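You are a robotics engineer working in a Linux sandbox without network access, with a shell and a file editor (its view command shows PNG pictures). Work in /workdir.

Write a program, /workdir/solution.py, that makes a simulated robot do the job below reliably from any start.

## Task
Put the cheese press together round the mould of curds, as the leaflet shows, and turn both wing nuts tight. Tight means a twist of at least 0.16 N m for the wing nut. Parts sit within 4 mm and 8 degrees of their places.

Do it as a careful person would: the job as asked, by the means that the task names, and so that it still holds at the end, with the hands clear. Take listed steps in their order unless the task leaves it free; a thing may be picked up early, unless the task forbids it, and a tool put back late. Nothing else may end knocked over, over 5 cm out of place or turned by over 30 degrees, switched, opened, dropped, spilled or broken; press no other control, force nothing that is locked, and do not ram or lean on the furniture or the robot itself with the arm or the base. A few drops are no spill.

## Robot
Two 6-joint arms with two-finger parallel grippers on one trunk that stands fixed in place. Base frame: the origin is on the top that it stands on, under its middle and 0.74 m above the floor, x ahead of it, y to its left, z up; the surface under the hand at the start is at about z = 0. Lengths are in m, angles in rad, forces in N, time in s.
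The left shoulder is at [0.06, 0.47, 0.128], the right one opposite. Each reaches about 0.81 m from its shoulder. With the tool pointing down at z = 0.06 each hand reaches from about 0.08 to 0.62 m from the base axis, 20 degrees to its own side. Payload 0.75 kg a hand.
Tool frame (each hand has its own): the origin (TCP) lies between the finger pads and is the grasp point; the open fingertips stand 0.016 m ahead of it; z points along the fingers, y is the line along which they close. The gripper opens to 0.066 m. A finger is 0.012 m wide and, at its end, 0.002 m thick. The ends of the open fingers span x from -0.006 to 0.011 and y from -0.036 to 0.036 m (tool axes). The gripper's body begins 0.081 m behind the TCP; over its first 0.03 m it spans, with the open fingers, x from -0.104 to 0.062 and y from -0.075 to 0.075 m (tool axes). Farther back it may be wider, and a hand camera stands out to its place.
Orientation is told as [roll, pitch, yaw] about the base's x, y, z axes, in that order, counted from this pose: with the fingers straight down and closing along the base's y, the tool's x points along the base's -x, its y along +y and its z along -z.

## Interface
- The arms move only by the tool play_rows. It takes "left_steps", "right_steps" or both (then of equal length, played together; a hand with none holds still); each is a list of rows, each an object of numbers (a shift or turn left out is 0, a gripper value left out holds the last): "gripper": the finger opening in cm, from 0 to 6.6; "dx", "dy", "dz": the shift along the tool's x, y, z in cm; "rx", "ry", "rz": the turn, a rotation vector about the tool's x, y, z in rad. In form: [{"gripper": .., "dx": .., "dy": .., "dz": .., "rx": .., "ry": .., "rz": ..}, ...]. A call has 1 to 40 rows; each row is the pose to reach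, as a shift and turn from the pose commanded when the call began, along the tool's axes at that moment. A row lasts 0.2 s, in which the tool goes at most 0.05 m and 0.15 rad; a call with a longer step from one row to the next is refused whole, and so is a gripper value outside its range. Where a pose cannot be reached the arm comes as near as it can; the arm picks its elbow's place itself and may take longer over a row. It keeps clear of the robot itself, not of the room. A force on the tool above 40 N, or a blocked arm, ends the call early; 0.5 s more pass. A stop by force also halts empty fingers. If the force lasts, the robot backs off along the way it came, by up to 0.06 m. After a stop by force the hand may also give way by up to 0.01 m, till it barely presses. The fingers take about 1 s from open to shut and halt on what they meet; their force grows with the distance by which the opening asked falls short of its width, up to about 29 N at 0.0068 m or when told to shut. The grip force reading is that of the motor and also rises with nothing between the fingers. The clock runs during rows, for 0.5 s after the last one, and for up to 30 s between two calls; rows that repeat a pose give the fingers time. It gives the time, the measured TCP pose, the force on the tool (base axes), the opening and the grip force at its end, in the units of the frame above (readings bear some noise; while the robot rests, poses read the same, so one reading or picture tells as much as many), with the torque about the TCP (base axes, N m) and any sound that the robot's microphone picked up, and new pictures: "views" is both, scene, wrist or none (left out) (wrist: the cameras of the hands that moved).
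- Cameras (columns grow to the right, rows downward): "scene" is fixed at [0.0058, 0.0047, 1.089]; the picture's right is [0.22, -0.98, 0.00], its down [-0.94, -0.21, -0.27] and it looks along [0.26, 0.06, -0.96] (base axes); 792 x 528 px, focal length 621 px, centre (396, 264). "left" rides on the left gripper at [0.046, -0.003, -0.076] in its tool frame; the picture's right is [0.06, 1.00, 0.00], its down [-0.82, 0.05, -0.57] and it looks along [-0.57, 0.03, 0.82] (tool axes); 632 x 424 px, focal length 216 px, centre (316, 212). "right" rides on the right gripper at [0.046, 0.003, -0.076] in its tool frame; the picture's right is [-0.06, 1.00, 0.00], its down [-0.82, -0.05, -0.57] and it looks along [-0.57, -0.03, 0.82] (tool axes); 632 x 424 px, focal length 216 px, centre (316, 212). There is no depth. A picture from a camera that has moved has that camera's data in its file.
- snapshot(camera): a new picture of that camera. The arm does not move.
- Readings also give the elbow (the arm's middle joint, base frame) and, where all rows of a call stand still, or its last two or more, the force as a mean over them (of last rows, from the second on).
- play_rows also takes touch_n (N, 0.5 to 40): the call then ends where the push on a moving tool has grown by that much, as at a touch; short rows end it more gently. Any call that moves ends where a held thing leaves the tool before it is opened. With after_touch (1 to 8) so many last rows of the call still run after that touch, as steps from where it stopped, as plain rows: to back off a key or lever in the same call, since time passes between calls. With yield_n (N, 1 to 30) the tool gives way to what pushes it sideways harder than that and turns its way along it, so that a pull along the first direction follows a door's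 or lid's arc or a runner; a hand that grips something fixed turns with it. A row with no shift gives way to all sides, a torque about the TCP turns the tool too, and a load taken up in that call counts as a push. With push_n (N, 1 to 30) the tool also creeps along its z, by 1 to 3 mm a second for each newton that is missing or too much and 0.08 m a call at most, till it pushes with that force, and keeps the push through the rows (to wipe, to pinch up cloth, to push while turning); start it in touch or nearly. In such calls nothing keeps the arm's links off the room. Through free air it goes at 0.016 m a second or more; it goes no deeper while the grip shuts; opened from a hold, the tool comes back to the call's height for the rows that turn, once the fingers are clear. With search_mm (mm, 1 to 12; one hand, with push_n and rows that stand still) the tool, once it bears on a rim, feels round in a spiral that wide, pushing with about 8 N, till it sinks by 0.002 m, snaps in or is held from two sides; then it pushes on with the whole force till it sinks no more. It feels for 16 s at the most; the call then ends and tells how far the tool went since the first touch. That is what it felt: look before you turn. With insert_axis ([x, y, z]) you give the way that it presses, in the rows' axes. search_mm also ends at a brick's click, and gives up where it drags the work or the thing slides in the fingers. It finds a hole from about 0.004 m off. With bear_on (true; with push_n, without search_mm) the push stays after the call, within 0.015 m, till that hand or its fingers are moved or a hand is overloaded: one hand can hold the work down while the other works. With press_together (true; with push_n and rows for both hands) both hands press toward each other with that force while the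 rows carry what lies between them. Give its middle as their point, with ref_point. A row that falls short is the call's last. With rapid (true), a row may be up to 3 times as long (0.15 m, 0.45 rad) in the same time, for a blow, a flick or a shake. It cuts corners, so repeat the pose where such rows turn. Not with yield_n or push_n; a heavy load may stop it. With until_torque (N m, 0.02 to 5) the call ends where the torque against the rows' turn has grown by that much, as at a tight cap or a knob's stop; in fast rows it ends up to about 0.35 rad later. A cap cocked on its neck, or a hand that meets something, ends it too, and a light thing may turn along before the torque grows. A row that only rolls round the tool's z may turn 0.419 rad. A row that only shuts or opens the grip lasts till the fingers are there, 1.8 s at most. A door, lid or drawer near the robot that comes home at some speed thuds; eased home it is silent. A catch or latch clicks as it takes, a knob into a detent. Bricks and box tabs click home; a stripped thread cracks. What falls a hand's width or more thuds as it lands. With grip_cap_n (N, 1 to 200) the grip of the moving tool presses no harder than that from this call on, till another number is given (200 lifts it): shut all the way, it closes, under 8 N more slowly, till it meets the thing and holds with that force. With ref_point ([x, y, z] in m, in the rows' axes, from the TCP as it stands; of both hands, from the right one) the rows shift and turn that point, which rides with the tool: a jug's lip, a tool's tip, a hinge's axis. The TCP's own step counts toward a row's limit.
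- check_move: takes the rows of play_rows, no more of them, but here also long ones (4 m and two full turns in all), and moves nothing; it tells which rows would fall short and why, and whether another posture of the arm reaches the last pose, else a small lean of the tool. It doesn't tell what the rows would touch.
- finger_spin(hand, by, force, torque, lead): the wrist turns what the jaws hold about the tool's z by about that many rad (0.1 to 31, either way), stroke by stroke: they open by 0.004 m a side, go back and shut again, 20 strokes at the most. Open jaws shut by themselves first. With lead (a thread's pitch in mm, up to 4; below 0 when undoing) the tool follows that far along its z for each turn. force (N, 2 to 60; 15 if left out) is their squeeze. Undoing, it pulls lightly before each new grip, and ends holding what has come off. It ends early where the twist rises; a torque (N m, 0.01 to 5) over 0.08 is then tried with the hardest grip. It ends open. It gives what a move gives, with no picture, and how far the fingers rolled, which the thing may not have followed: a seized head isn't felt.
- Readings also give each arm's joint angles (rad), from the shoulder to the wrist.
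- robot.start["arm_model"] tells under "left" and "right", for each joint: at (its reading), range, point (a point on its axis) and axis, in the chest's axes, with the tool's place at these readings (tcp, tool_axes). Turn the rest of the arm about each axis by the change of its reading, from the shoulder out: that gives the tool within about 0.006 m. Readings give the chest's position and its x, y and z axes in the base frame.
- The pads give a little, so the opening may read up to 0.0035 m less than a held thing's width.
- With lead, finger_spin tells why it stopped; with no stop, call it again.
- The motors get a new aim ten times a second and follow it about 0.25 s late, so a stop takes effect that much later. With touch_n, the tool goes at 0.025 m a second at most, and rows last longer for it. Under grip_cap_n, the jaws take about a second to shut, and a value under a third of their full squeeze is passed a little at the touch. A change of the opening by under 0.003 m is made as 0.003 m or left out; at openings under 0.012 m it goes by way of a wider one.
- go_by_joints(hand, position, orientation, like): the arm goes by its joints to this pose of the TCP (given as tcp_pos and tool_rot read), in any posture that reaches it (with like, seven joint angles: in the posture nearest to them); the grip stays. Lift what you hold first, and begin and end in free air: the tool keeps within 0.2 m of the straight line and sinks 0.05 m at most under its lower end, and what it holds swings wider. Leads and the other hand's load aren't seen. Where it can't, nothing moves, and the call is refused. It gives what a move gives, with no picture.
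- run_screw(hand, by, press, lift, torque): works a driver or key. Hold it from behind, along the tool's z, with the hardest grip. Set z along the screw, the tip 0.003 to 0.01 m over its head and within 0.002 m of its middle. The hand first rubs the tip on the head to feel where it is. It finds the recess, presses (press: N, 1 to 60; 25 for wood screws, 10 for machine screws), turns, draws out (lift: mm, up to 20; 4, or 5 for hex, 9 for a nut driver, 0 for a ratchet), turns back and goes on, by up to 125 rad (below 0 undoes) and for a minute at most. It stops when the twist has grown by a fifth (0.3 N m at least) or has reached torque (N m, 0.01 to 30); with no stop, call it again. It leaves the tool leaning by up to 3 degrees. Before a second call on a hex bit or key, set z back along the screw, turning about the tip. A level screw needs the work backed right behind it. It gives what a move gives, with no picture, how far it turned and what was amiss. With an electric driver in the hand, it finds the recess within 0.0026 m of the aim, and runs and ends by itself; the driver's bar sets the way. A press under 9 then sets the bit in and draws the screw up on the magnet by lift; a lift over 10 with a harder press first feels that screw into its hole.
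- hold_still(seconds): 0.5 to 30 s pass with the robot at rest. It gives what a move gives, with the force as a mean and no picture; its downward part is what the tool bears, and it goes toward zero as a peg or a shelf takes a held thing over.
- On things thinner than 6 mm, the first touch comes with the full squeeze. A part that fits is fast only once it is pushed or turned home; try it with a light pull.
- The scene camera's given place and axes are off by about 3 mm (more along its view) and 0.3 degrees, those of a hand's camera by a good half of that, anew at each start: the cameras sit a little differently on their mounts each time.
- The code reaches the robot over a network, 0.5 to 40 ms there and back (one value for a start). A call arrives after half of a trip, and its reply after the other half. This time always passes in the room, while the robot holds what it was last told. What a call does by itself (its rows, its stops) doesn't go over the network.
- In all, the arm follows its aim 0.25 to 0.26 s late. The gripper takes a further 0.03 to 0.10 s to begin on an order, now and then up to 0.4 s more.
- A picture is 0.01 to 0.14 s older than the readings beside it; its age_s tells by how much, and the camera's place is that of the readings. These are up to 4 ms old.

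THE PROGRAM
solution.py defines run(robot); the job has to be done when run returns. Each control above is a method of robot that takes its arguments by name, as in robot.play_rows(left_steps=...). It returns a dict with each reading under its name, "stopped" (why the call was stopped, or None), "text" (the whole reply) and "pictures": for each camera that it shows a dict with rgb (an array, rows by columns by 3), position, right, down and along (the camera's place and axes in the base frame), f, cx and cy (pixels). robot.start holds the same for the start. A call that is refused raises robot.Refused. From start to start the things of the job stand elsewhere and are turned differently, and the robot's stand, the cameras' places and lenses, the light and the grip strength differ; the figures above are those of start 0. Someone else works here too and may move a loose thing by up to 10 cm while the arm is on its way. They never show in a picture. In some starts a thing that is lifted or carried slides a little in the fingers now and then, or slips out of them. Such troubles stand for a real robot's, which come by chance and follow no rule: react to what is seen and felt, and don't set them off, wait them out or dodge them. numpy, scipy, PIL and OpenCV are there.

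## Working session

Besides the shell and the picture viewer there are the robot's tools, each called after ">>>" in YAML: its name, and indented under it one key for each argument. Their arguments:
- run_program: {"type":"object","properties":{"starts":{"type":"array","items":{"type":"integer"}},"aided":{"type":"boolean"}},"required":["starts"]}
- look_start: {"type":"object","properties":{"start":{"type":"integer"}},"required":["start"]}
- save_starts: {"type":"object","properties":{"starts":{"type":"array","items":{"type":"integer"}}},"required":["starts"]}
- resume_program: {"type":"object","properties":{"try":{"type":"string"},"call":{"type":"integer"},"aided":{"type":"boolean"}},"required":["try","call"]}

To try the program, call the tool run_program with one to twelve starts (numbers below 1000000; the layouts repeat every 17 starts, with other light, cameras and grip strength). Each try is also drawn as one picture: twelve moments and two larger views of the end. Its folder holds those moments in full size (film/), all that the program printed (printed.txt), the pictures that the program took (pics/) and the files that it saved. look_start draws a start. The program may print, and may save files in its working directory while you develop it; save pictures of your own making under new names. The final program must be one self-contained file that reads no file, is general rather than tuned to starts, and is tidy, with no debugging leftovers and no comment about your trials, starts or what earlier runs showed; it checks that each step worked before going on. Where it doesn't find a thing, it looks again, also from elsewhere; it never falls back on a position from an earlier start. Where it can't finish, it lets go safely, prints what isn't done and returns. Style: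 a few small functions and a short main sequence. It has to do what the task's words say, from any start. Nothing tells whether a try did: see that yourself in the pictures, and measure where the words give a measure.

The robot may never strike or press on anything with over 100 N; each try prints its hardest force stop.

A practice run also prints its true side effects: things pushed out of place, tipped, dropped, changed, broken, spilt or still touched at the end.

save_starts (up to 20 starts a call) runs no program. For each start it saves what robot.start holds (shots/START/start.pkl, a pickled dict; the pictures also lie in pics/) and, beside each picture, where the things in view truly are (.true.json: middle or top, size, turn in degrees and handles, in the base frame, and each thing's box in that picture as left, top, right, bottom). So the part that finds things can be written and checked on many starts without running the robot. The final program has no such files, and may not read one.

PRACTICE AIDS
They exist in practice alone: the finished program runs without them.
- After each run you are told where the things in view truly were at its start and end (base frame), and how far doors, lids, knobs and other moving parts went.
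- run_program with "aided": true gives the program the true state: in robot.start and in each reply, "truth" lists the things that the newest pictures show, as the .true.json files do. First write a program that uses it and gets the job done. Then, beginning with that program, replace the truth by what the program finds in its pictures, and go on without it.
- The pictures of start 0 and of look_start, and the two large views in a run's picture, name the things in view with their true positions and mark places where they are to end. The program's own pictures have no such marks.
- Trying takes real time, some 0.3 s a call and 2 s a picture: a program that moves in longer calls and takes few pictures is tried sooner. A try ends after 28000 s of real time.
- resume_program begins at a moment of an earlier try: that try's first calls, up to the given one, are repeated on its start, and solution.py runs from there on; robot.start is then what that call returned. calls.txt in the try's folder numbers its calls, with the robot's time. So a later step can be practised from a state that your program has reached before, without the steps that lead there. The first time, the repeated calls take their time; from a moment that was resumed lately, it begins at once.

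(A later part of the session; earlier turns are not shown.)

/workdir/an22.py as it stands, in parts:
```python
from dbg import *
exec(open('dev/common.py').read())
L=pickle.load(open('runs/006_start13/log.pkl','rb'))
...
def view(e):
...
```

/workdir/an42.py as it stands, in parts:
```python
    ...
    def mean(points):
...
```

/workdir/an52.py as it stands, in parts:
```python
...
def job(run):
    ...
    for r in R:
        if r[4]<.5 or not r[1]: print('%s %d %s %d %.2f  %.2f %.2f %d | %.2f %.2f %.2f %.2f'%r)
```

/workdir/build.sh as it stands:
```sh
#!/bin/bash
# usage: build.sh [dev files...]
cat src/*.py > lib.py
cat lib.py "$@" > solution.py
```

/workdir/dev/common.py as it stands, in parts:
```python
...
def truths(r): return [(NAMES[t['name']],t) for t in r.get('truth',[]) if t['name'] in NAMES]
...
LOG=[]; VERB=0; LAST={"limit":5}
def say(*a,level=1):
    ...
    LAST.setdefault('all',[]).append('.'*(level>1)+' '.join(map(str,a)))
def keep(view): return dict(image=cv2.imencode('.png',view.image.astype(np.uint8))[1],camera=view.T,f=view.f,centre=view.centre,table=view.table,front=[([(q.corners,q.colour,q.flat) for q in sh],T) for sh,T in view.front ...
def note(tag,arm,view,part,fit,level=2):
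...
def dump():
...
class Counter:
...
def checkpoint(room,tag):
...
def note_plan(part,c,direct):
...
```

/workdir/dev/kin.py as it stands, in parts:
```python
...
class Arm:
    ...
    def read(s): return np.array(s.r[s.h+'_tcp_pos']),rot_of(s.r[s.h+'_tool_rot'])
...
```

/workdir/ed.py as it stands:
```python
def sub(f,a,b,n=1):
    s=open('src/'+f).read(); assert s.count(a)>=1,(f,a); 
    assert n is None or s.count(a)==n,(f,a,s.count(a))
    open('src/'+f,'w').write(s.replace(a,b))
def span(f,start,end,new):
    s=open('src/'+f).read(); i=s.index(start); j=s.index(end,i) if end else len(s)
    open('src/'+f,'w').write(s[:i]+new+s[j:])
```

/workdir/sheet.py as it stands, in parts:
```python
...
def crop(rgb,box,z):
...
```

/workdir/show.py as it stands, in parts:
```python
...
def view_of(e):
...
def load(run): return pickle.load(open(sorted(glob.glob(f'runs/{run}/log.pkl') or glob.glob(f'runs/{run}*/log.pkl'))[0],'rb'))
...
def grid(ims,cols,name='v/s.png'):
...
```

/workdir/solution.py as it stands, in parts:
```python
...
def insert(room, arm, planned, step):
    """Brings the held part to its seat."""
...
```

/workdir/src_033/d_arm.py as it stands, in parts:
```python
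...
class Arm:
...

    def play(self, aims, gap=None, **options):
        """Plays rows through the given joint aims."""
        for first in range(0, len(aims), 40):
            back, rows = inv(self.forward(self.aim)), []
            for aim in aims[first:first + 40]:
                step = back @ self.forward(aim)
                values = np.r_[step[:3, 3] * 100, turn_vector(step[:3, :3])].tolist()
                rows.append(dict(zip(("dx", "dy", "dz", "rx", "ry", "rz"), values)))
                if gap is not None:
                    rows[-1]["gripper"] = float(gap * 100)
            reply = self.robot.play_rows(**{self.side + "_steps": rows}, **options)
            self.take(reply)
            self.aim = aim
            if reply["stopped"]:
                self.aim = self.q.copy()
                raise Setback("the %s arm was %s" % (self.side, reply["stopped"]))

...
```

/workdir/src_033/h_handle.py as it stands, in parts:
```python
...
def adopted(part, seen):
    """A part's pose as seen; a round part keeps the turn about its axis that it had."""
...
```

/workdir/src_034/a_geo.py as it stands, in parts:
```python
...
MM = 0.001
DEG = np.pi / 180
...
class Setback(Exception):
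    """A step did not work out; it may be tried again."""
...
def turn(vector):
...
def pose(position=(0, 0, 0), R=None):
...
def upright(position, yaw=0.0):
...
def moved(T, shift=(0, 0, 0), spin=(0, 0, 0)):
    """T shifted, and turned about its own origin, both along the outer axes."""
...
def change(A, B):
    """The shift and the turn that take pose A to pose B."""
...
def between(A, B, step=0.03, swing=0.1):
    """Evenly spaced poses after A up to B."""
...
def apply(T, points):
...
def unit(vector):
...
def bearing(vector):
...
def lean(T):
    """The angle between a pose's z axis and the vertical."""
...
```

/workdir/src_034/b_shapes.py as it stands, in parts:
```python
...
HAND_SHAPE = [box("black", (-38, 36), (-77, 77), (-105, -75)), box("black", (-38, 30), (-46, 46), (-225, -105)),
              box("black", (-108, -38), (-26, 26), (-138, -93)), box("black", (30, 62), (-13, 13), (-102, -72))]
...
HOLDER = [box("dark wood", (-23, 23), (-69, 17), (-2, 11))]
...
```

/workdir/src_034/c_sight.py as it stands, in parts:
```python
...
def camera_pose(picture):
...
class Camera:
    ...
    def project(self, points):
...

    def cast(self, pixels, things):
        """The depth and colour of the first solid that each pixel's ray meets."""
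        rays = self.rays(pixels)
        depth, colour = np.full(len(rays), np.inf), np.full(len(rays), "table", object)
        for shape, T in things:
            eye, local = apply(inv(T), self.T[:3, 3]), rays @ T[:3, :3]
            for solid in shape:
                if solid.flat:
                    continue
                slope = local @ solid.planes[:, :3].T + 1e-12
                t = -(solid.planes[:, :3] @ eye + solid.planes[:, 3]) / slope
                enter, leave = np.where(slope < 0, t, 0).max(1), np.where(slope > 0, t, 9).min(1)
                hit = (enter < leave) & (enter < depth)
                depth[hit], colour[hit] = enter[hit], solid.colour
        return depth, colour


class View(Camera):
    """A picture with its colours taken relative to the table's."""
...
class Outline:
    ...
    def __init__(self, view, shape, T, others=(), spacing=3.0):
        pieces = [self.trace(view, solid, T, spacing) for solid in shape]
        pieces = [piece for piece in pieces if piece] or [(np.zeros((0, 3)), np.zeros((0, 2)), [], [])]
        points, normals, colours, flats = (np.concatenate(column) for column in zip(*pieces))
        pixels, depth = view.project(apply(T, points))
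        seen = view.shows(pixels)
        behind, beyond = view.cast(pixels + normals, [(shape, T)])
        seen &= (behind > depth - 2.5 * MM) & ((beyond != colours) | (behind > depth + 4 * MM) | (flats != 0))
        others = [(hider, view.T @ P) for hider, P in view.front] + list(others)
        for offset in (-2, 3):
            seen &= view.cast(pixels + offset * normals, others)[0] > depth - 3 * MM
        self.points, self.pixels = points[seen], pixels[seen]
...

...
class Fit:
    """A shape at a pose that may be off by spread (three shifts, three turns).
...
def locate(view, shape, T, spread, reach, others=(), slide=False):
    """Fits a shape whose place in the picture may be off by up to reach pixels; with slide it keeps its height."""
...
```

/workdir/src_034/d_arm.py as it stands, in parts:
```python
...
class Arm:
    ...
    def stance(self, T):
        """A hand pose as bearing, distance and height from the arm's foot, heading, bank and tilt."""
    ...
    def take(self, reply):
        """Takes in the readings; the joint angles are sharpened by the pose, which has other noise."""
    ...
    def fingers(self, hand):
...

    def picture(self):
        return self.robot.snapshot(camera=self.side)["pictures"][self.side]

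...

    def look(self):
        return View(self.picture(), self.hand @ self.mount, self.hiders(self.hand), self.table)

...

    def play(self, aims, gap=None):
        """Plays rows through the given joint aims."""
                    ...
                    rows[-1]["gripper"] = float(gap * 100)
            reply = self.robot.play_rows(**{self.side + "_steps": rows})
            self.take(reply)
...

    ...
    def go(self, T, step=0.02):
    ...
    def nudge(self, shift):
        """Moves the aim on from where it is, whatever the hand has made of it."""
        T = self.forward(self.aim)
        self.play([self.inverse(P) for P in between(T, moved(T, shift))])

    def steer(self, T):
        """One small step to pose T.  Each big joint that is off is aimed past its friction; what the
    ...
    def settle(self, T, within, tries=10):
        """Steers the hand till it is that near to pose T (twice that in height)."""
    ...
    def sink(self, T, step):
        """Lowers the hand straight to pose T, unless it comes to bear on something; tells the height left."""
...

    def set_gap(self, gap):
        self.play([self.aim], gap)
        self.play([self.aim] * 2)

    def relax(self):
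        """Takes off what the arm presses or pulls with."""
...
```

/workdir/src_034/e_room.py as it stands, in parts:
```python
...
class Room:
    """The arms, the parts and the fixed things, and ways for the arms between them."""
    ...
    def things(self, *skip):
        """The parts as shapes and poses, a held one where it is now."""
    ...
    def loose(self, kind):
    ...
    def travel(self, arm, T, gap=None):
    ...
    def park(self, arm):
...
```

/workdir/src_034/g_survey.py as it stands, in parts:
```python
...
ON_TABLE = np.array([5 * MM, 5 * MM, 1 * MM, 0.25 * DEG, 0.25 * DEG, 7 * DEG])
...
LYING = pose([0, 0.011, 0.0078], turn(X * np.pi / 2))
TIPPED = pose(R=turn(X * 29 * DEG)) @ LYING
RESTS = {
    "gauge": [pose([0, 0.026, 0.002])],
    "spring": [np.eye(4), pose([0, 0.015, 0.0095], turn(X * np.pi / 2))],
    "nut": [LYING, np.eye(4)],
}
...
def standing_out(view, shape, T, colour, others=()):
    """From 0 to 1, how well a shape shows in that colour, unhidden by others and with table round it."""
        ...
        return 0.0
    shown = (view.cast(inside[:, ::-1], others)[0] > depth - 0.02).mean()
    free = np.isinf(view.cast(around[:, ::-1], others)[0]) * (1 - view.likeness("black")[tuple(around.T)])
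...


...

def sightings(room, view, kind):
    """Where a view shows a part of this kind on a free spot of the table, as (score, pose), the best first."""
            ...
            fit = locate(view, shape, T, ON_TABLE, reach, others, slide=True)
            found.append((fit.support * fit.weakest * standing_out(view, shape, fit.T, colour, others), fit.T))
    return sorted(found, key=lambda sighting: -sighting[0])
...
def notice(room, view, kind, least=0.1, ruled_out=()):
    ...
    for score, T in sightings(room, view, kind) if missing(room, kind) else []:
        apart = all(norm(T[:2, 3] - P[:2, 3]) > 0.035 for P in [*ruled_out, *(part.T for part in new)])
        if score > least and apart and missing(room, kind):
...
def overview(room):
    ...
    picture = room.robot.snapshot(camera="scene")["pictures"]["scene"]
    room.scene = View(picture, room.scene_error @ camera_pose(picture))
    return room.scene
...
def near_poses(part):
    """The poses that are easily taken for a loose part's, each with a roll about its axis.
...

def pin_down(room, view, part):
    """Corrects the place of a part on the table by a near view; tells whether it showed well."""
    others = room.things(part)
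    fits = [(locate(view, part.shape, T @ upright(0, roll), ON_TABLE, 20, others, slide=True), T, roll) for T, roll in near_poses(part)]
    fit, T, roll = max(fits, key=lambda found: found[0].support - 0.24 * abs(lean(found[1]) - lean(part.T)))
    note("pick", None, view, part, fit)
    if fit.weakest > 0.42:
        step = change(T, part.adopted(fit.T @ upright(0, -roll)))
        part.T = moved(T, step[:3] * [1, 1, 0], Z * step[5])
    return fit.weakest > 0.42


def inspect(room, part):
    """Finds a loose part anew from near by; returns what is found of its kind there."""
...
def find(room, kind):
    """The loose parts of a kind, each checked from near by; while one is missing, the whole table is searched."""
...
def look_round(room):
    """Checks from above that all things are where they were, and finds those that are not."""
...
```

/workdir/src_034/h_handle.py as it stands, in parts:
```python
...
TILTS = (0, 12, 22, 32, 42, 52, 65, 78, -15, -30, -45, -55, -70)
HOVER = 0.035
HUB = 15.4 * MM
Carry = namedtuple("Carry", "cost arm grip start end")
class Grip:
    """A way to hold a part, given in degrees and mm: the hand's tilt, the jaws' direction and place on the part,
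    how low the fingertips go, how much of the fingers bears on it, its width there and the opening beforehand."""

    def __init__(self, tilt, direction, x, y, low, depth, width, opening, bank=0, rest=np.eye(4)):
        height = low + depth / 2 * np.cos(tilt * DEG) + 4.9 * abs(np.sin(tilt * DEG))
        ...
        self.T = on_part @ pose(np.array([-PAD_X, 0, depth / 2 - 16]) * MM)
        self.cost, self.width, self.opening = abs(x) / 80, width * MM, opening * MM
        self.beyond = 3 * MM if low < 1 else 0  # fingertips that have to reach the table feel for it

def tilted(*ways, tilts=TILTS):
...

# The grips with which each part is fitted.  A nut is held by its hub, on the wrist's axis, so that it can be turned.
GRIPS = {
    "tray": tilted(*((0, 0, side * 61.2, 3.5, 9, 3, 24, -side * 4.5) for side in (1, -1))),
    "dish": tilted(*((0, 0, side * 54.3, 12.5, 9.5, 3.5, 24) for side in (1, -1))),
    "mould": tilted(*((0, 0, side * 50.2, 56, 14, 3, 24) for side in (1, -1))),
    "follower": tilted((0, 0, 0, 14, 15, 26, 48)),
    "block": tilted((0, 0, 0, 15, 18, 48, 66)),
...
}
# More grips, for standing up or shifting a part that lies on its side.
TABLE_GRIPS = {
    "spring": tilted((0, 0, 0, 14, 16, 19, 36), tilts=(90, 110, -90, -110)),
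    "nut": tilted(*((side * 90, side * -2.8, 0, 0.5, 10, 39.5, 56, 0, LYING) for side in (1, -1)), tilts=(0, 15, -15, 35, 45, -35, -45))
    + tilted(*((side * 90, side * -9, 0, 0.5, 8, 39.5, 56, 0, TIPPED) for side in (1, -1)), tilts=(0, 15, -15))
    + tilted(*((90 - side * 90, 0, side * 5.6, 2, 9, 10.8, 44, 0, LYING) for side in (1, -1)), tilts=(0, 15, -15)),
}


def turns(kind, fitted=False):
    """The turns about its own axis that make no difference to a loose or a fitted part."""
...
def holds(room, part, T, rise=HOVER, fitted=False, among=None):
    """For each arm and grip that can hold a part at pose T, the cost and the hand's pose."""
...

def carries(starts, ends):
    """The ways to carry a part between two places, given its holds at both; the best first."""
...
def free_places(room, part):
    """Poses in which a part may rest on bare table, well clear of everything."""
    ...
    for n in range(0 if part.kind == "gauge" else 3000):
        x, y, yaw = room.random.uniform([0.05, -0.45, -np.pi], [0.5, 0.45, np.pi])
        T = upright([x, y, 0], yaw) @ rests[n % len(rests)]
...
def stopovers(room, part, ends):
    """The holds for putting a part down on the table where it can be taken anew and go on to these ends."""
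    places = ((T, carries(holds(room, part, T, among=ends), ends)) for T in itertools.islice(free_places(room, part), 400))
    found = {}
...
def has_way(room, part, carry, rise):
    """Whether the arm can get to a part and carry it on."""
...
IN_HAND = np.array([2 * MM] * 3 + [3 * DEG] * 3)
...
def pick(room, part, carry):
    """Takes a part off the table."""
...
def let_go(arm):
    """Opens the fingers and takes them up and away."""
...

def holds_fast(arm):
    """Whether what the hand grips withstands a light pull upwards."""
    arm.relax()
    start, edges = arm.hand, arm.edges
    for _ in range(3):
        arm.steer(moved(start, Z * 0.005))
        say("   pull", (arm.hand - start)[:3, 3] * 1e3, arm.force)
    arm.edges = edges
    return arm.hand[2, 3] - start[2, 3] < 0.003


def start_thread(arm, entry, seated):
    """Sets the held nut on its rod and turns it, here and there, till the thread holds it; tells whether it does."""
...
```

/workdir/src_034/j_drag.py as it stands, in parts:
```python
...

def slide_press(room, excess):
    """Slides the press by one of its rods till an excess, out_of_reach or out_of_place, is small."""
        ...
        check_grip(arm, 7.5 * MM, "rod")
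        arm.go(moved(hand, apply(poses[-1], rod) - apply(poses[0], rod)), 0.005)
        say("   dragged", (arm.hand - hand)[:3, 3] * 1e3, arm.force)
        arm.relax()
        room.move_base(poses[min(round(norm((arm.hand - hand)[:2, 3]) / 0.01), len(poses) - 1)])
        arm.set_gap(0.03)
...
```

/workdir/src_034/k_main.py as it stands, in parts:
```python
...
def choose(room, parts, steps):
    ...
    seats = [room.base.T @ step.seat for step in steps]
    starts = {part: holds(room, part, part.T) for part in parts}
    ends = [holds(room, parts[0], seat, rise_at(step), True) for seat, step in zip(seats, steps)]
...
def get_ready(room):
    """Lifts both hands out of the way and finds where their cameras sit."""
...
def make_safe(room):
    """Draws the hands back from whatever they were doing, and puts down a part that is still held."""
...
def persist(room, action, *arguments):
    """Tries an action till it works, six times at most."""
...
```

```bash
cd /workdir
cat > e1.py <<'E'
from ed import *
sub('d_arm.py','def play(self, aims, gap=None):','def play(self, aims, gap=None, **options):')
sub('d_arm.py','reply = self.robot.play_rows(**{self.side + "_steps": rows})','reply = self.robot.play_rows(**{self.side + "_steps": rows}, **options)')
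sub('d_arm.py','''    def set_gap(self, gap):
        self.play([self.aim], gap)''','''    def set_gap(self, gap, force=200):
        self.play([self.aim], gap, grip_cap_n=force)''')
s=open('dev/common.py').read()
s=s.replace("cv2.imencode('.png',view.image.astype(np.uint8))[1]","cv2.imencode('.jpg',view.image.astype(np.uint8),[cv2.IMWRITE_JPEG_QUALITY,95,cv2.IMWRITE_JPEG_SAMPLING_FACTOR,cv2.IMWRITE_JPEG_SAMPLING_FACTOR_444])[1]")
open('dev/common.py','w').write(s)
E
python e1.py; cat > dev/e13.py <<'E'
def run(robot):
    robot=Counter(robot)
    try:
        room=LAST['room']=Room(robot); get_ready(room); persist(room,survey); persist(room,take_stock); checkpoint(room,'surveyed')
        n=0
        for trial in range(24):
            try:
                if n==0 or trial%6==0:
                    look_round(room); nuts=[p for p in find(room,'nut') if lean(p.T)>1]
                    if not nuts: say('no lying nuts'); break
                    part=sorted(nuts,key=lambda p:p.T[1,3])[trial//6%len(nuts)]
                hs=sorted(((c-1.0*(abs(a.stance(h)[5])>.5),a,g,h) for (a,g),(c,h) in holds(room,part,part.T).items() if g.width>.03),key=lambda x:x[0])
                _,arm,grip,hand=hs[0]; on_part=inv(part.T)@hand; n=0
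                room.park(arm.other); room.travel(arm,moved(hand,Z*HOVER),grip.opening)
                for _ in range(2):
                    if not pin_down(room,arm.look(),part) or abs(lean(part.T@on_part)-lean(hand))>.2: raise Setback('lost')
                    arm.go(moved(part.T@on_part,Z*.02))
                cap=(3,6,11)[trial%3]; off=(0,1.5)[trial//3%2]
                hand=part.T@on_part@pose(Y*off*MM)
                arm.settle(moved(hand,Z*.018),1.2*MM); left=arm.sink(moved(hand,-Z*grip.beyond),3*MM)-grip.beyond; arm.relax()
                arm.settle(moved(hand,Z*max(left,-grip.beyond)),.7*MM,tries=5)
                arm.grasp=inv(arm.hand)@part.T; arm.grasp[1,3]=inv(on_part)[1,3]
                note('before',arm,arm.look(),part,Fit(part.shape,part.T,IN_HAND)); i0=len(LOG)-1; LAST['all'].pop()
                arm.set_gap(0.,cap); gaps=[arm.gap]; arm.held=part
                arm.go(moved(arm.hand,Z*.012),.01); gaps.append(arm.gap)
                note('after',arm,arm.look(),part,Fit(part.shape,arm.hand@arm.grasp,IN_HAND)); LAST['all'].pop()
                for s in (5,20): arm.take(robot.hold_still(seconds=s)); gaps.append(arm.gap)
                note('later',arm,arm.look(),part,Fit(part.shape,arm.hand@arm.grasp,IN_HAND)); LAST['all'].pop()
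                say('T',trial,'log',i0,arm.side,'lean %.0f tilt %.0f cap %d off %.1f left %.1f'%(lean(part.T)/DEG,arm.stance(hand)[5]/DEG,cap,off,left*1e3),np.array(gaps)*1e3,robot.last.get(arm.side+'_gripper_force'))
                T=hand@arm.grasp; T[2,3]=(part.origin[2,3])
                arm.sink(moved(hand,-Z*.001),2*MM); ok=arm.gap>.03
                room.things(); part.T=moved(hand@inv(on_part)); let_go(arm); n=int(ok)
            except (Setback,IndexError) as e:
                say('T',trial,'setback',e); n=0; make_safe(room)
    except (SystemError,Setback) as e: print('GAVE UP',e)
    finally: dump()
E
./build.sh dev/common.py dev/e13.py
```

```text
(no output)
```

>>> run_program:
  starts: [13,3]
  aided: true

```text
start 13: the program ran to its end; ended at 874 s after 427 calls; force stops 0; side effects: none; picture: runs/035_start13/film.png
truly, at the start (base frame, m): cheese press base middle [0.232, 0.035, 0.1], turned -92.0 degrees; drip tray middle [0.34, 0.264, 0.007], turned -81.0 degrees; draining dish middle [0.325, 0.507, 0.011], turned -119.0 degrees; curd mould middle [0.219, -0.18, 0.035], turned -62.0 degrees; wooden follower middle [0.405, -0.248, 0.015], turned -94.0 degrees; pusher block middle [-0.025, -0.196, 0.017], turned -179.0 degrees; pressure bar middle [0.116, 0.055, 0.01], turned -91.0 degrees; pressure gauge middle [0.305, 0.375, 0.036], turned -90.0 degrees; press spring middle [0.35, 0.065, 0.015], turned 24.0 degrees; brass collar middle [0.073, 0.232, 0.004], turned 52.0 degrees; press spring middle [0.176, -0.297, 0.015], turned 87.0 degrees; brass collar middle [0.373, -0.383, 0.004], turned 128.0 degrees; wing nut middle [0.117, 0.324, 0.008], turned -165.0 degrees; wing nut middle [0.253, -0.334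, 0.008], turned 48.0 degrees; dairy towel middle [0.58, -0.37, 0.008], turned -82.0 degrees; garden cabbage middle [0.57, -0.83, 0.068], turned -90.0 degrees
truly, at the end (base frame, m): cheese press base middle [0.232, 0.035, 0.1], turned -92.0 degrees; drip tray middle [0.34, 0.264, 0.007], turned -81.0 degrees; draining dish middle [0.325, 0.507, 0.011], turned -119.0 degrees; curd mould middle [0.219, -0.18, 0.035], turned -62.0 degrees; wooden follower middle [0.405, -0.248, 0.015], turned -94.0 degrees; pusher block middle [-0.025, -0.196, 0.017], turned -179.0 degrees; pressure bar middle [0.116, 0.055, 0.01], turned -91.0 degrees; pressure gauge middle [0.305, 0.375, 0.036], turned -90.0 degrees; press spring middle [0.35, 0.065, 0.015], turned 24.0 degrees; brass collar middle [0.073, 0.232, 0.004], turned 52.0 degrees; press spring middle [0.176, -0.297, 0.015], turned 87.0 degrees; brass collar middle [0.373, -0.383, 0.004], turned 128.0 degrees; wing nut middle [0.105, 0.291, 0.011], turned -106.0 degrees; wing nut middle [0.239, -0.328, 0.011], turned 40.0 degrees; dairy towel middle [0.58, -0.37, 0.008], turned -82.0 degrees

start 3: the program ran to its end; ended at 707 s after 294 calls; force stops 0; side effects: none; picture: runs/035_start3/film.png
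truly, at the start (base frame, m): cheese press base middle [0.312, 0.038, 0.1], turned -179.0 degrees; drip tray middle [0.396, 0.199, 0.007], turned -98.0 degrees; draining dish middle [0.127, 0.29, 0.011], turned 20.0 degrees; curd mould middle [0.305, -0.336, 0.035], turned -154.0 degrees; wooden follower middle [0.467, -0.117, 0.015], turned 119.0 degrees; pusher block middle [0.006, -0.275, 0.017], turned -96.0 degrees; pressure bar middle [0.12, -0.053, 0.01], turned -99.0 degrees; pressure gauge middle [0.355, 0.325, 0.036], turned -90.0 degrees; press spring middle [0.292, 0.246, 0.015], turned 165.0 degrees; brass collar middle [0.088, 0.155, 0.004], turned 104.0 degrees; press spring middle [0.092, -0.286, 0.015], turned 3.0 degrees; brass collar middle [0.25, -0.088, 0.004], turned -62.0 degrees; wing nut middle [0.306, 0.4, 0.008], turned -176.0 degrees; wing nut middle [0.441, -0.283, 0.008], turned -44.0 degrees; leaflet middle [0.644, -0.02, 0.133], turned -90.0 degrees
truly, at the end (base frame, m): cheese press base middle [0.312, 0.038, 0.1], turned -179.0 degrees; drip tray middle [0.396, 0.199, 0.007], turned -98.0 degrees; draining dish middle [0.127, 0.29, 0.011], turned 20.0 degrees; curd mould middle [0.305, -0.336, 0.035], turned -154.0 degrees; wooden follower middle [0.467, -0.117, 0.015], turned 119.0 degrees; pusher block middle [0.006, -0.275, 0.017], turned -96.0 degrees; pressure bar middle [0.12, -0.053, 0.01], turned -99.0 degrees; pressure gauge middle [0.355, 0.325, 0.036], turned -90.0 degrees; press spring middle [0.292, 0.246, 0.015], turned 165.0 degrees; brass collar middle [0.088, 0.155, 0.004], turned 104.0 degrees; press spring middle [0.092, -0.286, 0.015], turned 3.0 degrees; brass collar middle [0.25, -0.088, 0.004],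 turned -62.0 degrees; wing nut middle [0.315, 0.362, 0.008], turned 176.0 degrees; wing nut middle [0.456, -0.272, 0.011], turned -138.0 degrees; dairy towel middle [0.63, -0.42, 0.008], turned -82.0 degrees; leaflet middle [0.644, -0.02, 0.133], turned -90.0 degrees
```

```bash
cd /workdir; for s in 13 3; do grep -E '^T |no lying' runs/035_start$s/all.txt; done
```

```text
T 0 log 32 right lean 90 tilt 14 cap 3 off 0.0 left 0.2 [39.8 39.6 39.6 39.6] None
T 1 log 37 right lean 90 tilt 14 cap 6 off 0.0 left 0.7 [37.4 37.4 37.4 37.4] None
T 2 log 42 right lean 90 tilt 14 cap 11 off 0.0 left 0.2 [37.4 37.2 10.1 10.1] None
T 3 setback the right arm was stopped in row 1 (right hand): the held thing left the tool; the commanded pose is now the measured one
T 4 log 58 left lean 90 tilt -29 cap 6 off 1.5 left 1.4 [49.4 33.4  0.   0. ] None
T 5 setback the left arm was stopped in row 2 (left hand): the held thing left the tool; the commanded pose is now the measured one
T 6 log 74 left lean 90 tilt -29 cap 3 off 0.0 left -3.2 [36.5 36.5 36.5 36.5] None
T 7 log 79 left lean 90 tilt -29 cap 6 off 0.0 left -3.1 [36.7 36.5 36.5 36.5] None
T 8 setback the left arm was stopped in row 2 (left hand): the held thing left the tool; the commanded pose is now the measured one
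no lying nuts
T 0 log 33 right lean 90 tilt 29 cap 3 off 0.0 left 0.4 [39.5 39.5 39.5 39.5] None
T 1 log 38 right lean 90 tilt 29 cap 6 off 0.0 left 0.5 [0.3 0.3 0.3 0.3] None
T 2 log 47 left lean 90 tilt 14 cap 11 off 0.0 left -1.4 [38.8 38.8 38.8 38.8] None
T 3 log 52 left lean 90 tilt 14 cap 3 off 1.5 left -1.5 [37.4 37.1 36.7 36.7] None
T 4 log 57 left lean 90 tilt 14 cap 6 off 1.5 left -1.5 [37.4 37.1 36.7  0. ] None
T 4 setback the left arm was stopped in row 1 (left hand): the held thing left the tool; the commanded pose is now the measured one
no lying nuts
```

```bash
cd /workdir && cat > an57.py <<'E'
from show import *
ims=[]
for run,idx in (('035_start13',(32,33,37,38,42,43,58,59,74,75)),('035_start3',(38,39,52,53,57))):
    L=load(run)
    for i in idx:
        e=L[i]; v=view_of(e['views'][0]); T=e['fits'][0][2]; h=75
        c=v.project(apply(T,[0,0,.011]))[0].clip(h,v.size-h).astype(int)
        im=np.array(crop(v.image.astype(np.uint8),(c[0]-h,c[1]-h,c[0]+h,c[1]+h),2)); im=np.clip(255*(im/255.)**.6,0,255).astype(np.uint8)
        cv2.putText(im,'%s %d %s'%(run[9:],i,e['tag']),(4,16),0,.55,(255,255,0),2); ims.append(im)
grid(ims,5)
E
python an57.py
```

```text
(no output)
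```

View /workdir/v/s.png

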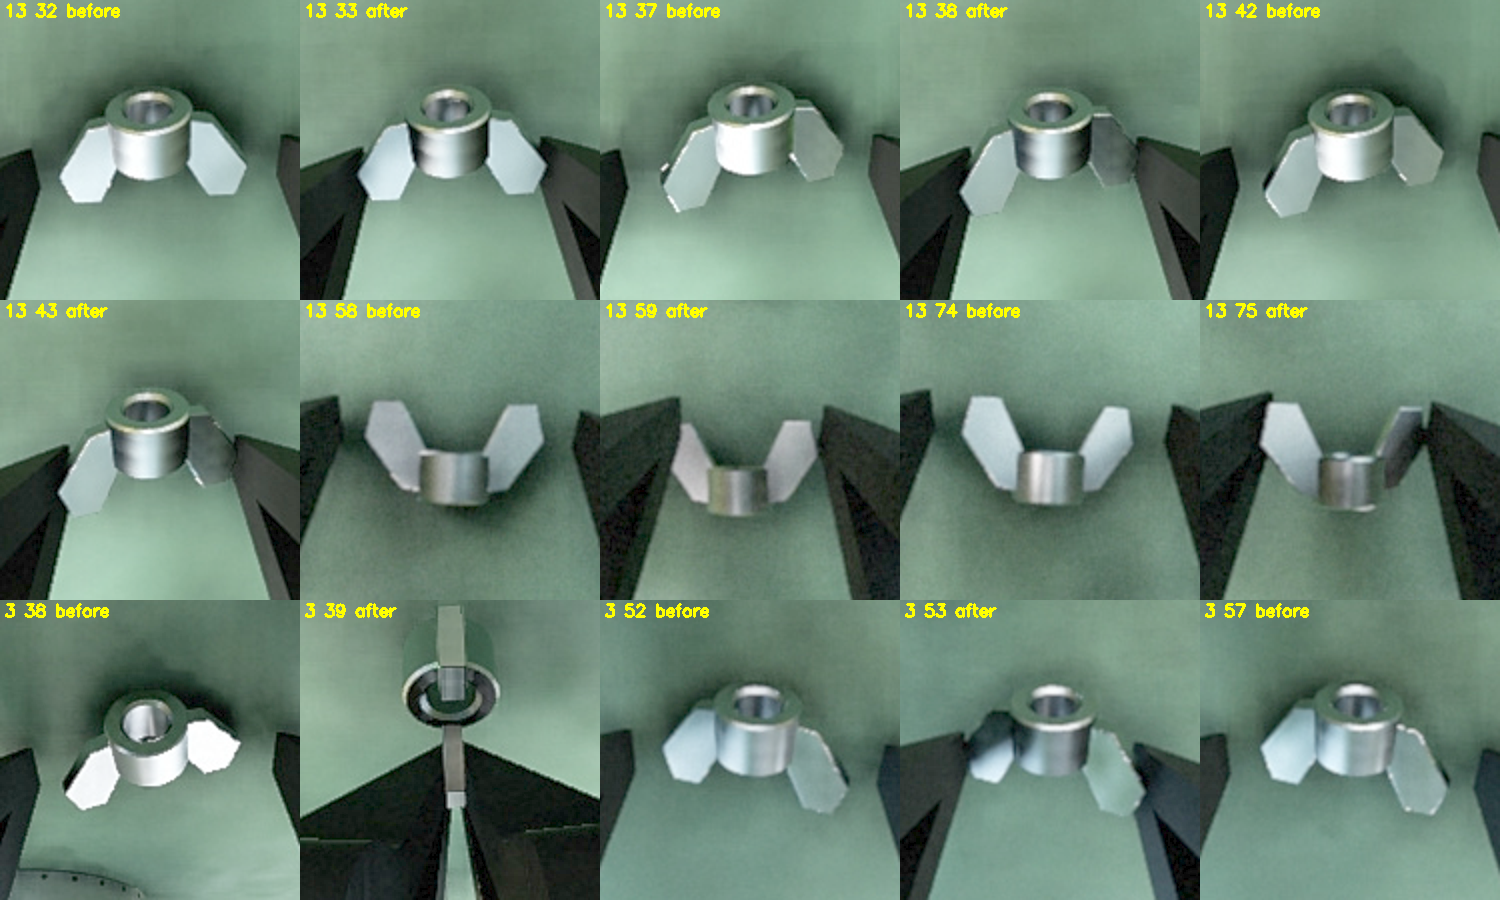

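```bash
cd /workdir && sed -n '/== nut call 1085/,/== nut call 1219/p' runs/034_start1/all.txt | grep -E 'nut' | cut -c1-130; python - <<'E'
import pickle,numpy as np,sys
sys.path.insert(0,'.')
from solution import *
for c in (1052,1085,1146,1219):
    d=pickle.load(open(f'runs/034_start1/state_{c}.pkl','rb')); print(c,[(T[:3,3]*1e3).round() for k,T,s in d['parts'] if k=='nut'])
E
```

```text
== nut call 1085 cpu 290
[154] scene nut [ 326. -525.] lean 0 score 0.31 off 99
.[154] near nut [296. 198.] lean 89 score 0.75 off 4
.[155] pick nut: moved [-0.04 -0.06  0.31 -0.14  0.24  0.04] sup 0.94/0.92 n 51
[156] scene nut [ 360. -601.] lean 90 score 0.12 off 174
[156] scene nut [ 417. -515.] lean 90 score 0.15 off 159
[156] near nut [102. -64.] lean 0 score 0.23 off 83
[157] near nut [298. 198.] lean 90 score 0.45 off 3
.[158] near nut [296. 198.] lean 90 score 0.78 off 5
.[159] pick nut: moved [ 0.35  0.1  -1.12 -3.64 14.91  1.57] sup 1.00/1.00 n 38
## nut left cost 16.2 pick [149.   0.  15.] put [68. -0. 14.] RELAY
.[160] pick nut: moved [-0.31  1.49 -0.1  -0.09 -0.08  0.66] sup 0.94/0.90 n 50
.[161] pick nut: moved [-0.04  0.22 -0.12 -0.22  0.   -0.04] sup 0.95/0.87 n 55
.[162] in hand nut: moved [ 0.52 -1.53  3.52 -1.79 -1.75  0.85] sup 0.90/0.80 n 94
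== nut call 1146 cpu 352
[163] scene nut [ 330. -529.] lean 0 score 0.34 off 104
.[163] near nut [106. 175.] lean 90 score 0.53 off 4
.[164] pick nut: moved [  0.    -0.15   0.19 -14.58   2.98   2.4 ] sup 0.91/0.83 n 69
[165] scene nut [ 362. -601.] lean 90 score 0.11 off 173
[165] scene nut [ 440. -582.] lean 0 score 0.13 off 109
[165] near nut [ 349. -528.] lean 90 score 0.28 off 9
[166] near nut [ 348. -514.] lean 90 score 0.32 off 6
[167] near nut [ 351. -526.] lean 90 score 0.37 off 7
.[168] near nut [107. 177.] lean 90 score 0.57 off 3
.[169] near nut [106. 175.] lean 90 score 0.64 off 4
.[170] pick nut: moved [  0.18  -0.02   0.12 -14.76   3.13   1.71] sup 0.94/0.86 n 33
## nut left cost 15.1 pick [-22.   0.   0.] put [-14.   0.  -0.] RELAY
.[171] pick nut: moved [ -0.6   -2.53   0.08 -14.76   3.18   2.11] sup 1.00/1.00 n 56
.[172] pick nut: moved [ -0.07  -0.64  -0.28 -14.54   2.54   0.02] sup 1.00/1.00 n 64
.[173] in hand nut: moved [-0.03  0.75  6.23 -0.71  1.9  -4.33] sup 0.67/0.59 n 78
== nut call 1219 cpu 443
1052 [array([ 349., -390.,    6.]), array([296., 197.,   7.])]
1085 [array([ 254., -417.,    8.]), array([297., 198.,   6.])]
1146 [array([104., 173.,   8.]), array([297., 198.,   6.])]
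1219 [array([106., 175.,   6.]), array([229., 123.,   8.])]
```

View /workdir/runs/034_start1/film.png

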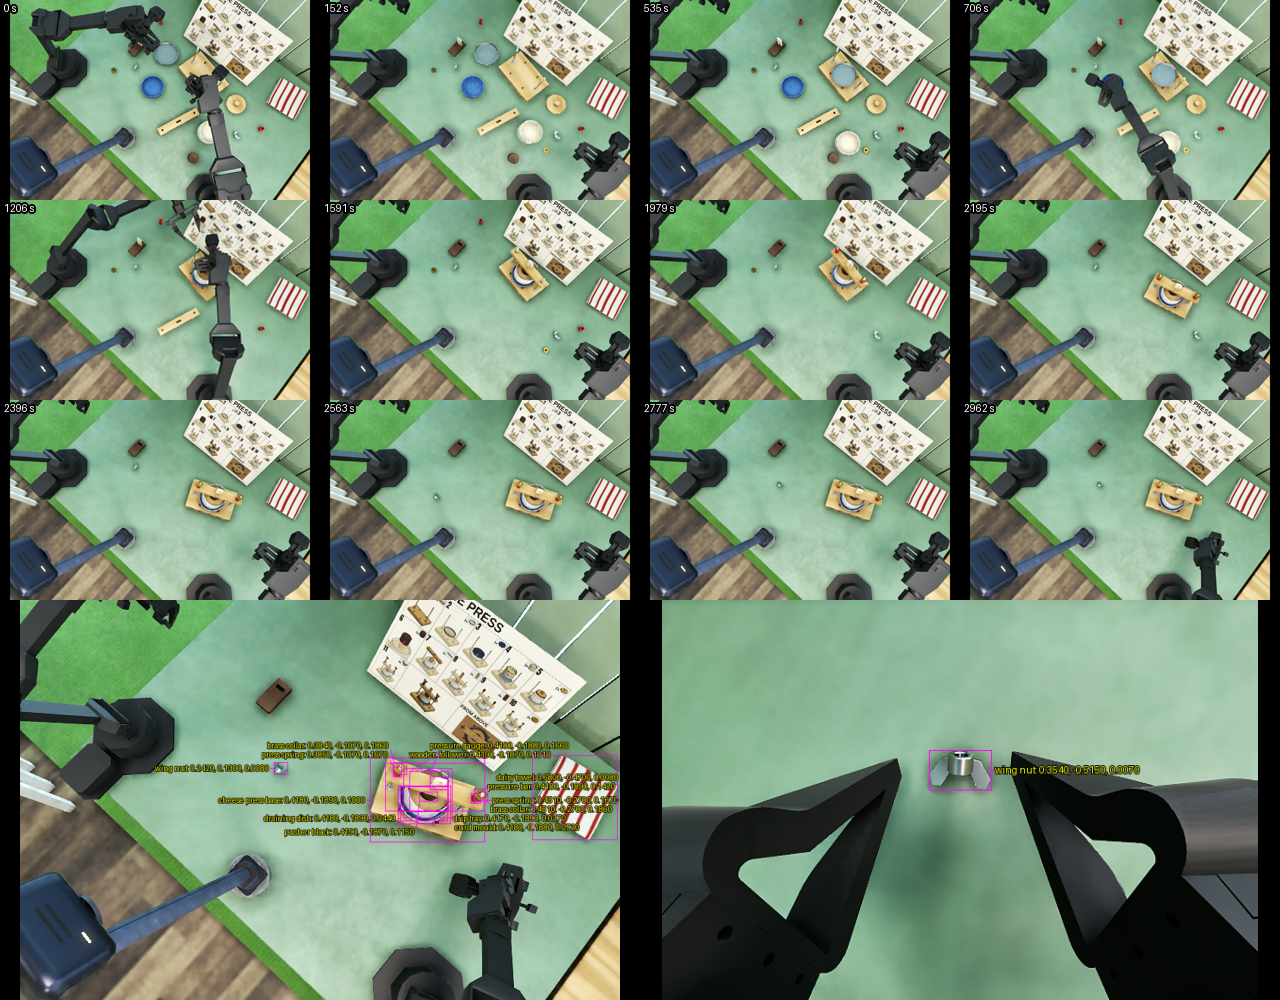

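```bash
cd /workdir && cat > e1.py <<'E'
from ed import *
# grips
sub('h_handle.py','''    how low the fingertips go, how much of the fingers bears on it, its width there and the opening beforehand."""
''','''    how low the fingertips go, how much of the fingers bears on it, its width there and the opening beforehand.
    All that is told for the part as it rests when it is taken."""
''')
sub('h_handle.py','''        self.cost, self.width, self.opening = abs(x) / 80, width * MM, opening * MM
''','''        self.cost, self.width, self.opening, self.lean = abs(x) / 80, width * MM, opening * MM, lean(rest)
''')
span('h_handle.py','# More grips, for standing','def turns(','''# More grips, for standing up or shifting a part that lies on its side.
TABLE_GRIPS = {
    "spring": tilted(*((side * 90, side * -7, 0, 2, 15, 19, 36, 0, RESTS["spring"][1]) for side in (1, -1)), tilts=LYING_TILTS),
    "nut": by_a_wing(LYING, LYING_TILTS) + by_a_wing(TIPPED, LYING_TILTS[:3]),
}


''')
sub('h_handle.py','''# The grips with which each part''','''def by_a_wing(rest, tilts):
    """Grips across the width of either wing of a lying nut; across both wings it would roll out of the jaws."""
    ways = []
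    for side, flip in itertools.product((1, -1), (0, np.pi)):
        middle, tip = apply(rest, np.array([[side * 15.6, 0, 16.5], [side * 20.1, 0, 25.4]]) * MM)
        direction = bearing(tip - middle) + flip
        x, y, _ = turn(-Z * direction) @ middle / MM
        ways.append((direction / DEG, x, y, 0.5, 10, 10.3, 26, 0, rest))
    return tilted(*ways, tilts=tilts)


# The grips with which each part''')
sub('h_handle.py','''HOVER = 0.035
''','''LYING_TILTS = (0, 18, -18, 35, -35, 42, -42, 50, -50)
HOVER = 0.035
''')
sub('h_handle.py','''def carries(starts, ends):''','''def pick_holds(room, part, T, among=None):
    """The holds with which a part that rests on the table at pose T can be picked up."""
    among = among or itertools.product(room.arms, GRIPS[part.kind] + TABLE_GRIPS.get(part.kind, []))
    return holds(room, part, T, among=[(arm, grip) for arm, grip in among if abs(grip.lean - lean(T)) < 10 * DEG])


def carries(starts, ends):''')
sub('h_handle.py','carries(holds(room, part, T, among=ends), ends)','carries(pick_holds(room, part, T, ends), ends)')
sub('k_main.py','starts = {part: holds(room, part, part.T) for part in parts}','starts = {part: pick_holds(room, part, part.T) for part in parts}')
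sub('h_handle.py','room.random.uniform([0.05, -0.45, -np.pi], [0.5, 0.45, np.pi])','room.random.uniform([0.05, -0.38, -np.pi], [0.48, 0.38, np.pi])')
span('h_handle.py','def holds_fast(','def start_thread(','''def holds_fast(arm):
    """Whether what the hand grips withstands a light pull upwards."""
    arm.relax()
    start, edges = arm.hand, arm.edges
    for _ in range(2):
        arm.steer(moved(start, Z * 0.0045))
        say("   pull", (arm.hand - start)[:3, 3] * 1e3, arm.force)
    arm.edges = edges
    return arm.hand[2, 3] - start[2, 3] < 0.0018


''')
# sightings
sub('g_survey.py','''def sightings(room, view, kind):''','''def slid(T, seen):
    """Pose T slid and turned on the table to where it was seen."""
    step = change(T, seen)
    return moved(T, step[:3] * [1, 1, 0], Z * step[5])


def sightings(room, view, kind):''')
sub('g_survey.py','standing_out(view, shape, fit.T, colour, others), fit.T))','standing_out(view, shape, fit.T, colour, others), slid(T, fit.T)))')
sub('g_survey.py','''    shown = (view.cast(inside[:, ::-1], others)[0] > depth - 0.02).mean()''','''    shown = (view.cast(inside[:, ::-1], view.hiders(others))[0] > depth - 0.02).mean()''')
sub('c_sight.py','''    def cast(self, pixels, things):''','''    def hiders(self, others):
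        return [(shape, self.T @ P) for shape, P in self.front] + list(others)

    def cast(self, pixels, things):''')
sub('c_sight.py','''        others = [(hider, view.T @ P) for hider, P in view.front] + list(others)
''','')
sub('c_sight.py','view.cast(pixels + offset * normals, others)','view.cast(pixels + offset * normals, view.hiders(others))')
sub('g_survey.py','''> 0.035 for P in [*ruled_out, *(part.T for part in new)])''','''> 0.035 for P in [*ruled_out, *(part.T for part in room.loose(kind))])''')
sub('g_survey.py','''    room.scene = View(picture, room.scene_error @ camera_pose(picture))''','''    hands = [thing for arm in room.arms for thing in arm.shapes()]
    room.scene = View(picture, room.scene_error @ camera_pose(picture), hands)''')
span('d_arm.py','    def picture(self):','    def look(self):','''    def shapes(self):
        return [*self.fingers(self.hand), (HAND_SHAPE, self.hand)]

    def picture(self):
        return self.robot.snapshot(camera=self.side)["pictures"][self.side]

    def hiders(self, hand):
        """What of the robot stands in the camera's way: these fingers and the other hand."""
        return self.fingers(hand) + self.other.shapes()

''')
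span('g_survey.py','def pin_down(','def inspect(','''def pin_down(room, view, part):
    """Corrects the place of a part on the table by a near view; tells whether it showed well."""
    others = room.things(part) + [thing for thing in room.fixed if thing[0] is HOLDER]
    fits = [(locate(view, part.shape, T @ upright(0, roll), ON_TABLE, 20, others, slide=True), T, roll) for T, roll in near_poses(part)]
    fit, T, roll = max(fits, key=lambda found: found[0].support - 0.24 * abs(lean(found[1]) - lean(part.T)))
    note("pick", None, view, part, fit)
    shows = fit.weakest > 0.42 or (part.kind == "gauge" and fit.support > 0.65)
    if shows:
        part.T = slid(T, part.adopted(fit.T @ upright(0, -roll)))
    return shows


''')
# drag
sub('d_arm.py','for P in between(T, moved(T, shift))])','for P in between(T, moved(T, shift), 0.008)])')
sub('j_drag.py','''        arm.go(moved(hand, apply(poses[-1], rod) - apply(poses[0], rod)), 0.005)
        say("   dragged", (arm.hand - hand)[:3, 3] * 1e3, arm.force)
        arm.relax()
''','''        haul(arm, moved(hand, apply(poses[-1], rod) - apply(poses[0], rod)))
''')
sub('j_drag.py','''def slide_press(''','''def haul(arm, T):
    """Takes the hand to pose T against a load; the soft arm has to aim beyond it."""
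    arm.go(T, 0.005)
    for _ in range(4):
        miss = arm.miss(T) * [1, 1, 0]
        say("   hauled", miss * 1e3, arm.force)
        if norm(miss) > 0.008:
            arm.nudge(unit(miss) * min(norm(miss), 0.02))
    arm.relax()


def slide_press(''')
E
python e1.py; cat > dev/e13.py <<'E'
def run(robot):
    robot=Counter(robot)
    try:
        room=LAST['room']=Room(robot); get_ready(room); persist(room,survey); persist(room,take_stock); checkpoint(room,'surveyed')
        for trial in range(12):
            try:
                look_round(room); nuts=find(room,'nut')
                part=sorted(nuts,key=lambda p:p.T[1,3])[trial%len(nuts)]
                tr=[t for n,t in truths(robot.snapshot(camera='scene')) if n=='nut']; t=min(tr,key=lambda t:norm(t['centre']-part.T[:3,3]))
                if lean(part.T)<1:
                    starts=holds(room,part,part.T,among=[(a,g) for a in room.arms for g in TABLE_GRIPS['nut']]); want=LYING
                else: starts=pick_holds(room,part,part.T); want=LYING if trial%6<4 else np.eye(4)
                for want in (want,LYING):
                    ends={}
                    for T in itertools.islice((T for T in free_places(room,part) if abs(lean(T)-lean(want))<.1),12):
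                        for k,v in holds(room,part,T,among=starts).items():
                            if k not in ends or v[0]<ends[k][0]: ends[k]=v
                    cs=[c for c in carries(starts,ends)[:5] if has_way(room,part,c,HOVER)]
                    if cs: break
                c=cs[room.random.integers(len(cs))]; rest=c.end@inv(c.start)@part.T
                say('T',trial,'log',len(LOG),'lean %.0f true top %.0f > %.0f'%(lean(part.T)/DEG,t['foot_top_z'][1]*1e3,lean(rest)/DEG)); note_plan(part,c,False)
                if lean(part.T)<1: c.grip.beyond=0
                try: pick(room,part,c)
                finally: c.grip.beyond=3*MM
                arm=c.arm; hand=rest@inv(arm.grasp); room.travel(arm,moved(hand,Z*HOVER)); say('gap later',arm.gap); arm.go(moved(hand,Z*.012)); left=arm.sink(moved(hand,-Z*.003),2*MM)
                if trial%2: holds_fast(arm); arm.sink(moved(hand,-Z*.003),2*MM)
                say('put left %.1f'%(left*1e3-3),(rest[:2,3]*1e3).round())
                part.T,part.checked=rest,False; let_go(arm)
            except (Setback,ValueError) as e:
                say('T',trial,'setback',e); make_safe(room)
    except (SystemError,Setback) as e: print('GAVE UP',e)
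    finally: dump()
E
./build.sh dev/common.py dev/e13.py; time python t2.py 2>&1 | cut -c1-200
```

```text
0 DRAG l 0.119>-0.001 12cm nut:l0>0/17RELAY nut:l-42>48/9RELAY nut:l0>0/2 nut:r50>-40/10RELAY nut:l0>0/3 DRAG l 0.120>0.008 12cm | 33s
1 DRAG l 0.169>-0.003 18cm nut:r50>-40/9RELAY nut:r-0>0/2 nut:l50>-40/9RELAY nut:r0>0/3 DRAG l 0.180>0.016 17cm | 21s
2 DRAG l 0.053>-0.002 6cm nut:l18>18/17RELAY nut:l50>-40/9RELAY nut:l-0>0/3 nut:r-42>48/10RELAY nut:r0>0/2 DRAG r 0.060>0.004 6cm | 28s
3 DRAG l 0.074>-0.003 8cm nut:l50>-40/9RELAY nut:l-0>0/2 nut:r50>-40/9RELAY nut:l0>0/3 DRAG l 0.080>0.006 8cm | 17s
4 DRAG r 0.047>-0.002 8cm nut:r50>-40/10RELAY nut:r-0>0/3 nut:l-42>48/9RELAY nut:l0>0/3 DRAG r 0.080>0.006 8cm | 18s
5 nut:l50>-40/9RELAY nut:l-0>0/2 nut:r50>-40/9RELAY nut:r-0>0/2 | 14s
6 DRAG r 0.131>-0.003 15cm nut:l50>-40/10RELAY nut:r0>0/3 nut:l50>-40/9RELAY nut:r0>0/3 DRAG r 0.150>0.010 15cm | 17s
7 DRAG l 0.053>-0.003 6cm nut:l50>-40/9RELAY nut:l-0>0/3 nut:r-42>48/9RELAY nut:r0>0/3 DRAG l 0.060>0.004 6cm | 15s
8 DRAG r 0.059>-0.001 6cm nut:l50>-40/10RELAY nut:r-0>0/3 nut:r-42>48/9RELAY nut:r-0>0/3 DRAG r 0.060>0.004 6cm | 18s
9 DRAG r 0.154>-0.003 18cm nut:r50>-40/9RELAY nut:r0>0/2 nut:l50>-40/10RELAY nut:r0>0/3 DRAG r 0.180>0.013 18cm | 21s
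10 DRAG l 0.125>-0.000 13cm nut:l-42>48/9RELAY nut:l0>0/2 nut:r50>-40/10RELAY nut:l0>0/3 DRAG l 0.130>0.013 12cm | 18s
11 DRAG l 0.142>0.001 15cm nut:l50>-40/10RELAY nut:l0>0/3 nut:r50>-40/9RELAY nut:r-0>0/3 DRAG l 0.150>0.010 15cm | 16s
12 DRAG l 0.123>-0.005 13cm nut:r-42>48/10RELAY nut:l0>0/2 nut:l-42>48/9RELAY nut:l0>0/2 DRAG l 0.130>0.009 13cm | 18s
13 nut:l-18>-18/16RELAY nut:r50>-40/9RELAY nut:r-0>0/2 nut:l50>-40/9RELAY nut:l-0>0/2 | 31s
14 nut:l50>-40/9RELAY nut:l-0>0/2 nut:r-18>-18/16RELAY nut:r50>-40/9RELAY nut:r-0>0/2 | 29s
15 DRAG l 0.030>0.000 9cm nut:l50>-40/9RELAY nut:l0>0/2 nut:r50>-40/9RELAY nut:r0>0/3 DRAG l 0.090>0.006 9cm | 16s
16 nut:r-42>48/9RELAY nut:r0>0/2 nut:l50>-40/9RELAY nut:l0>0/3 | 13s
real	3m2.631s
user	5m50.766s
sys	0m0.419s
```

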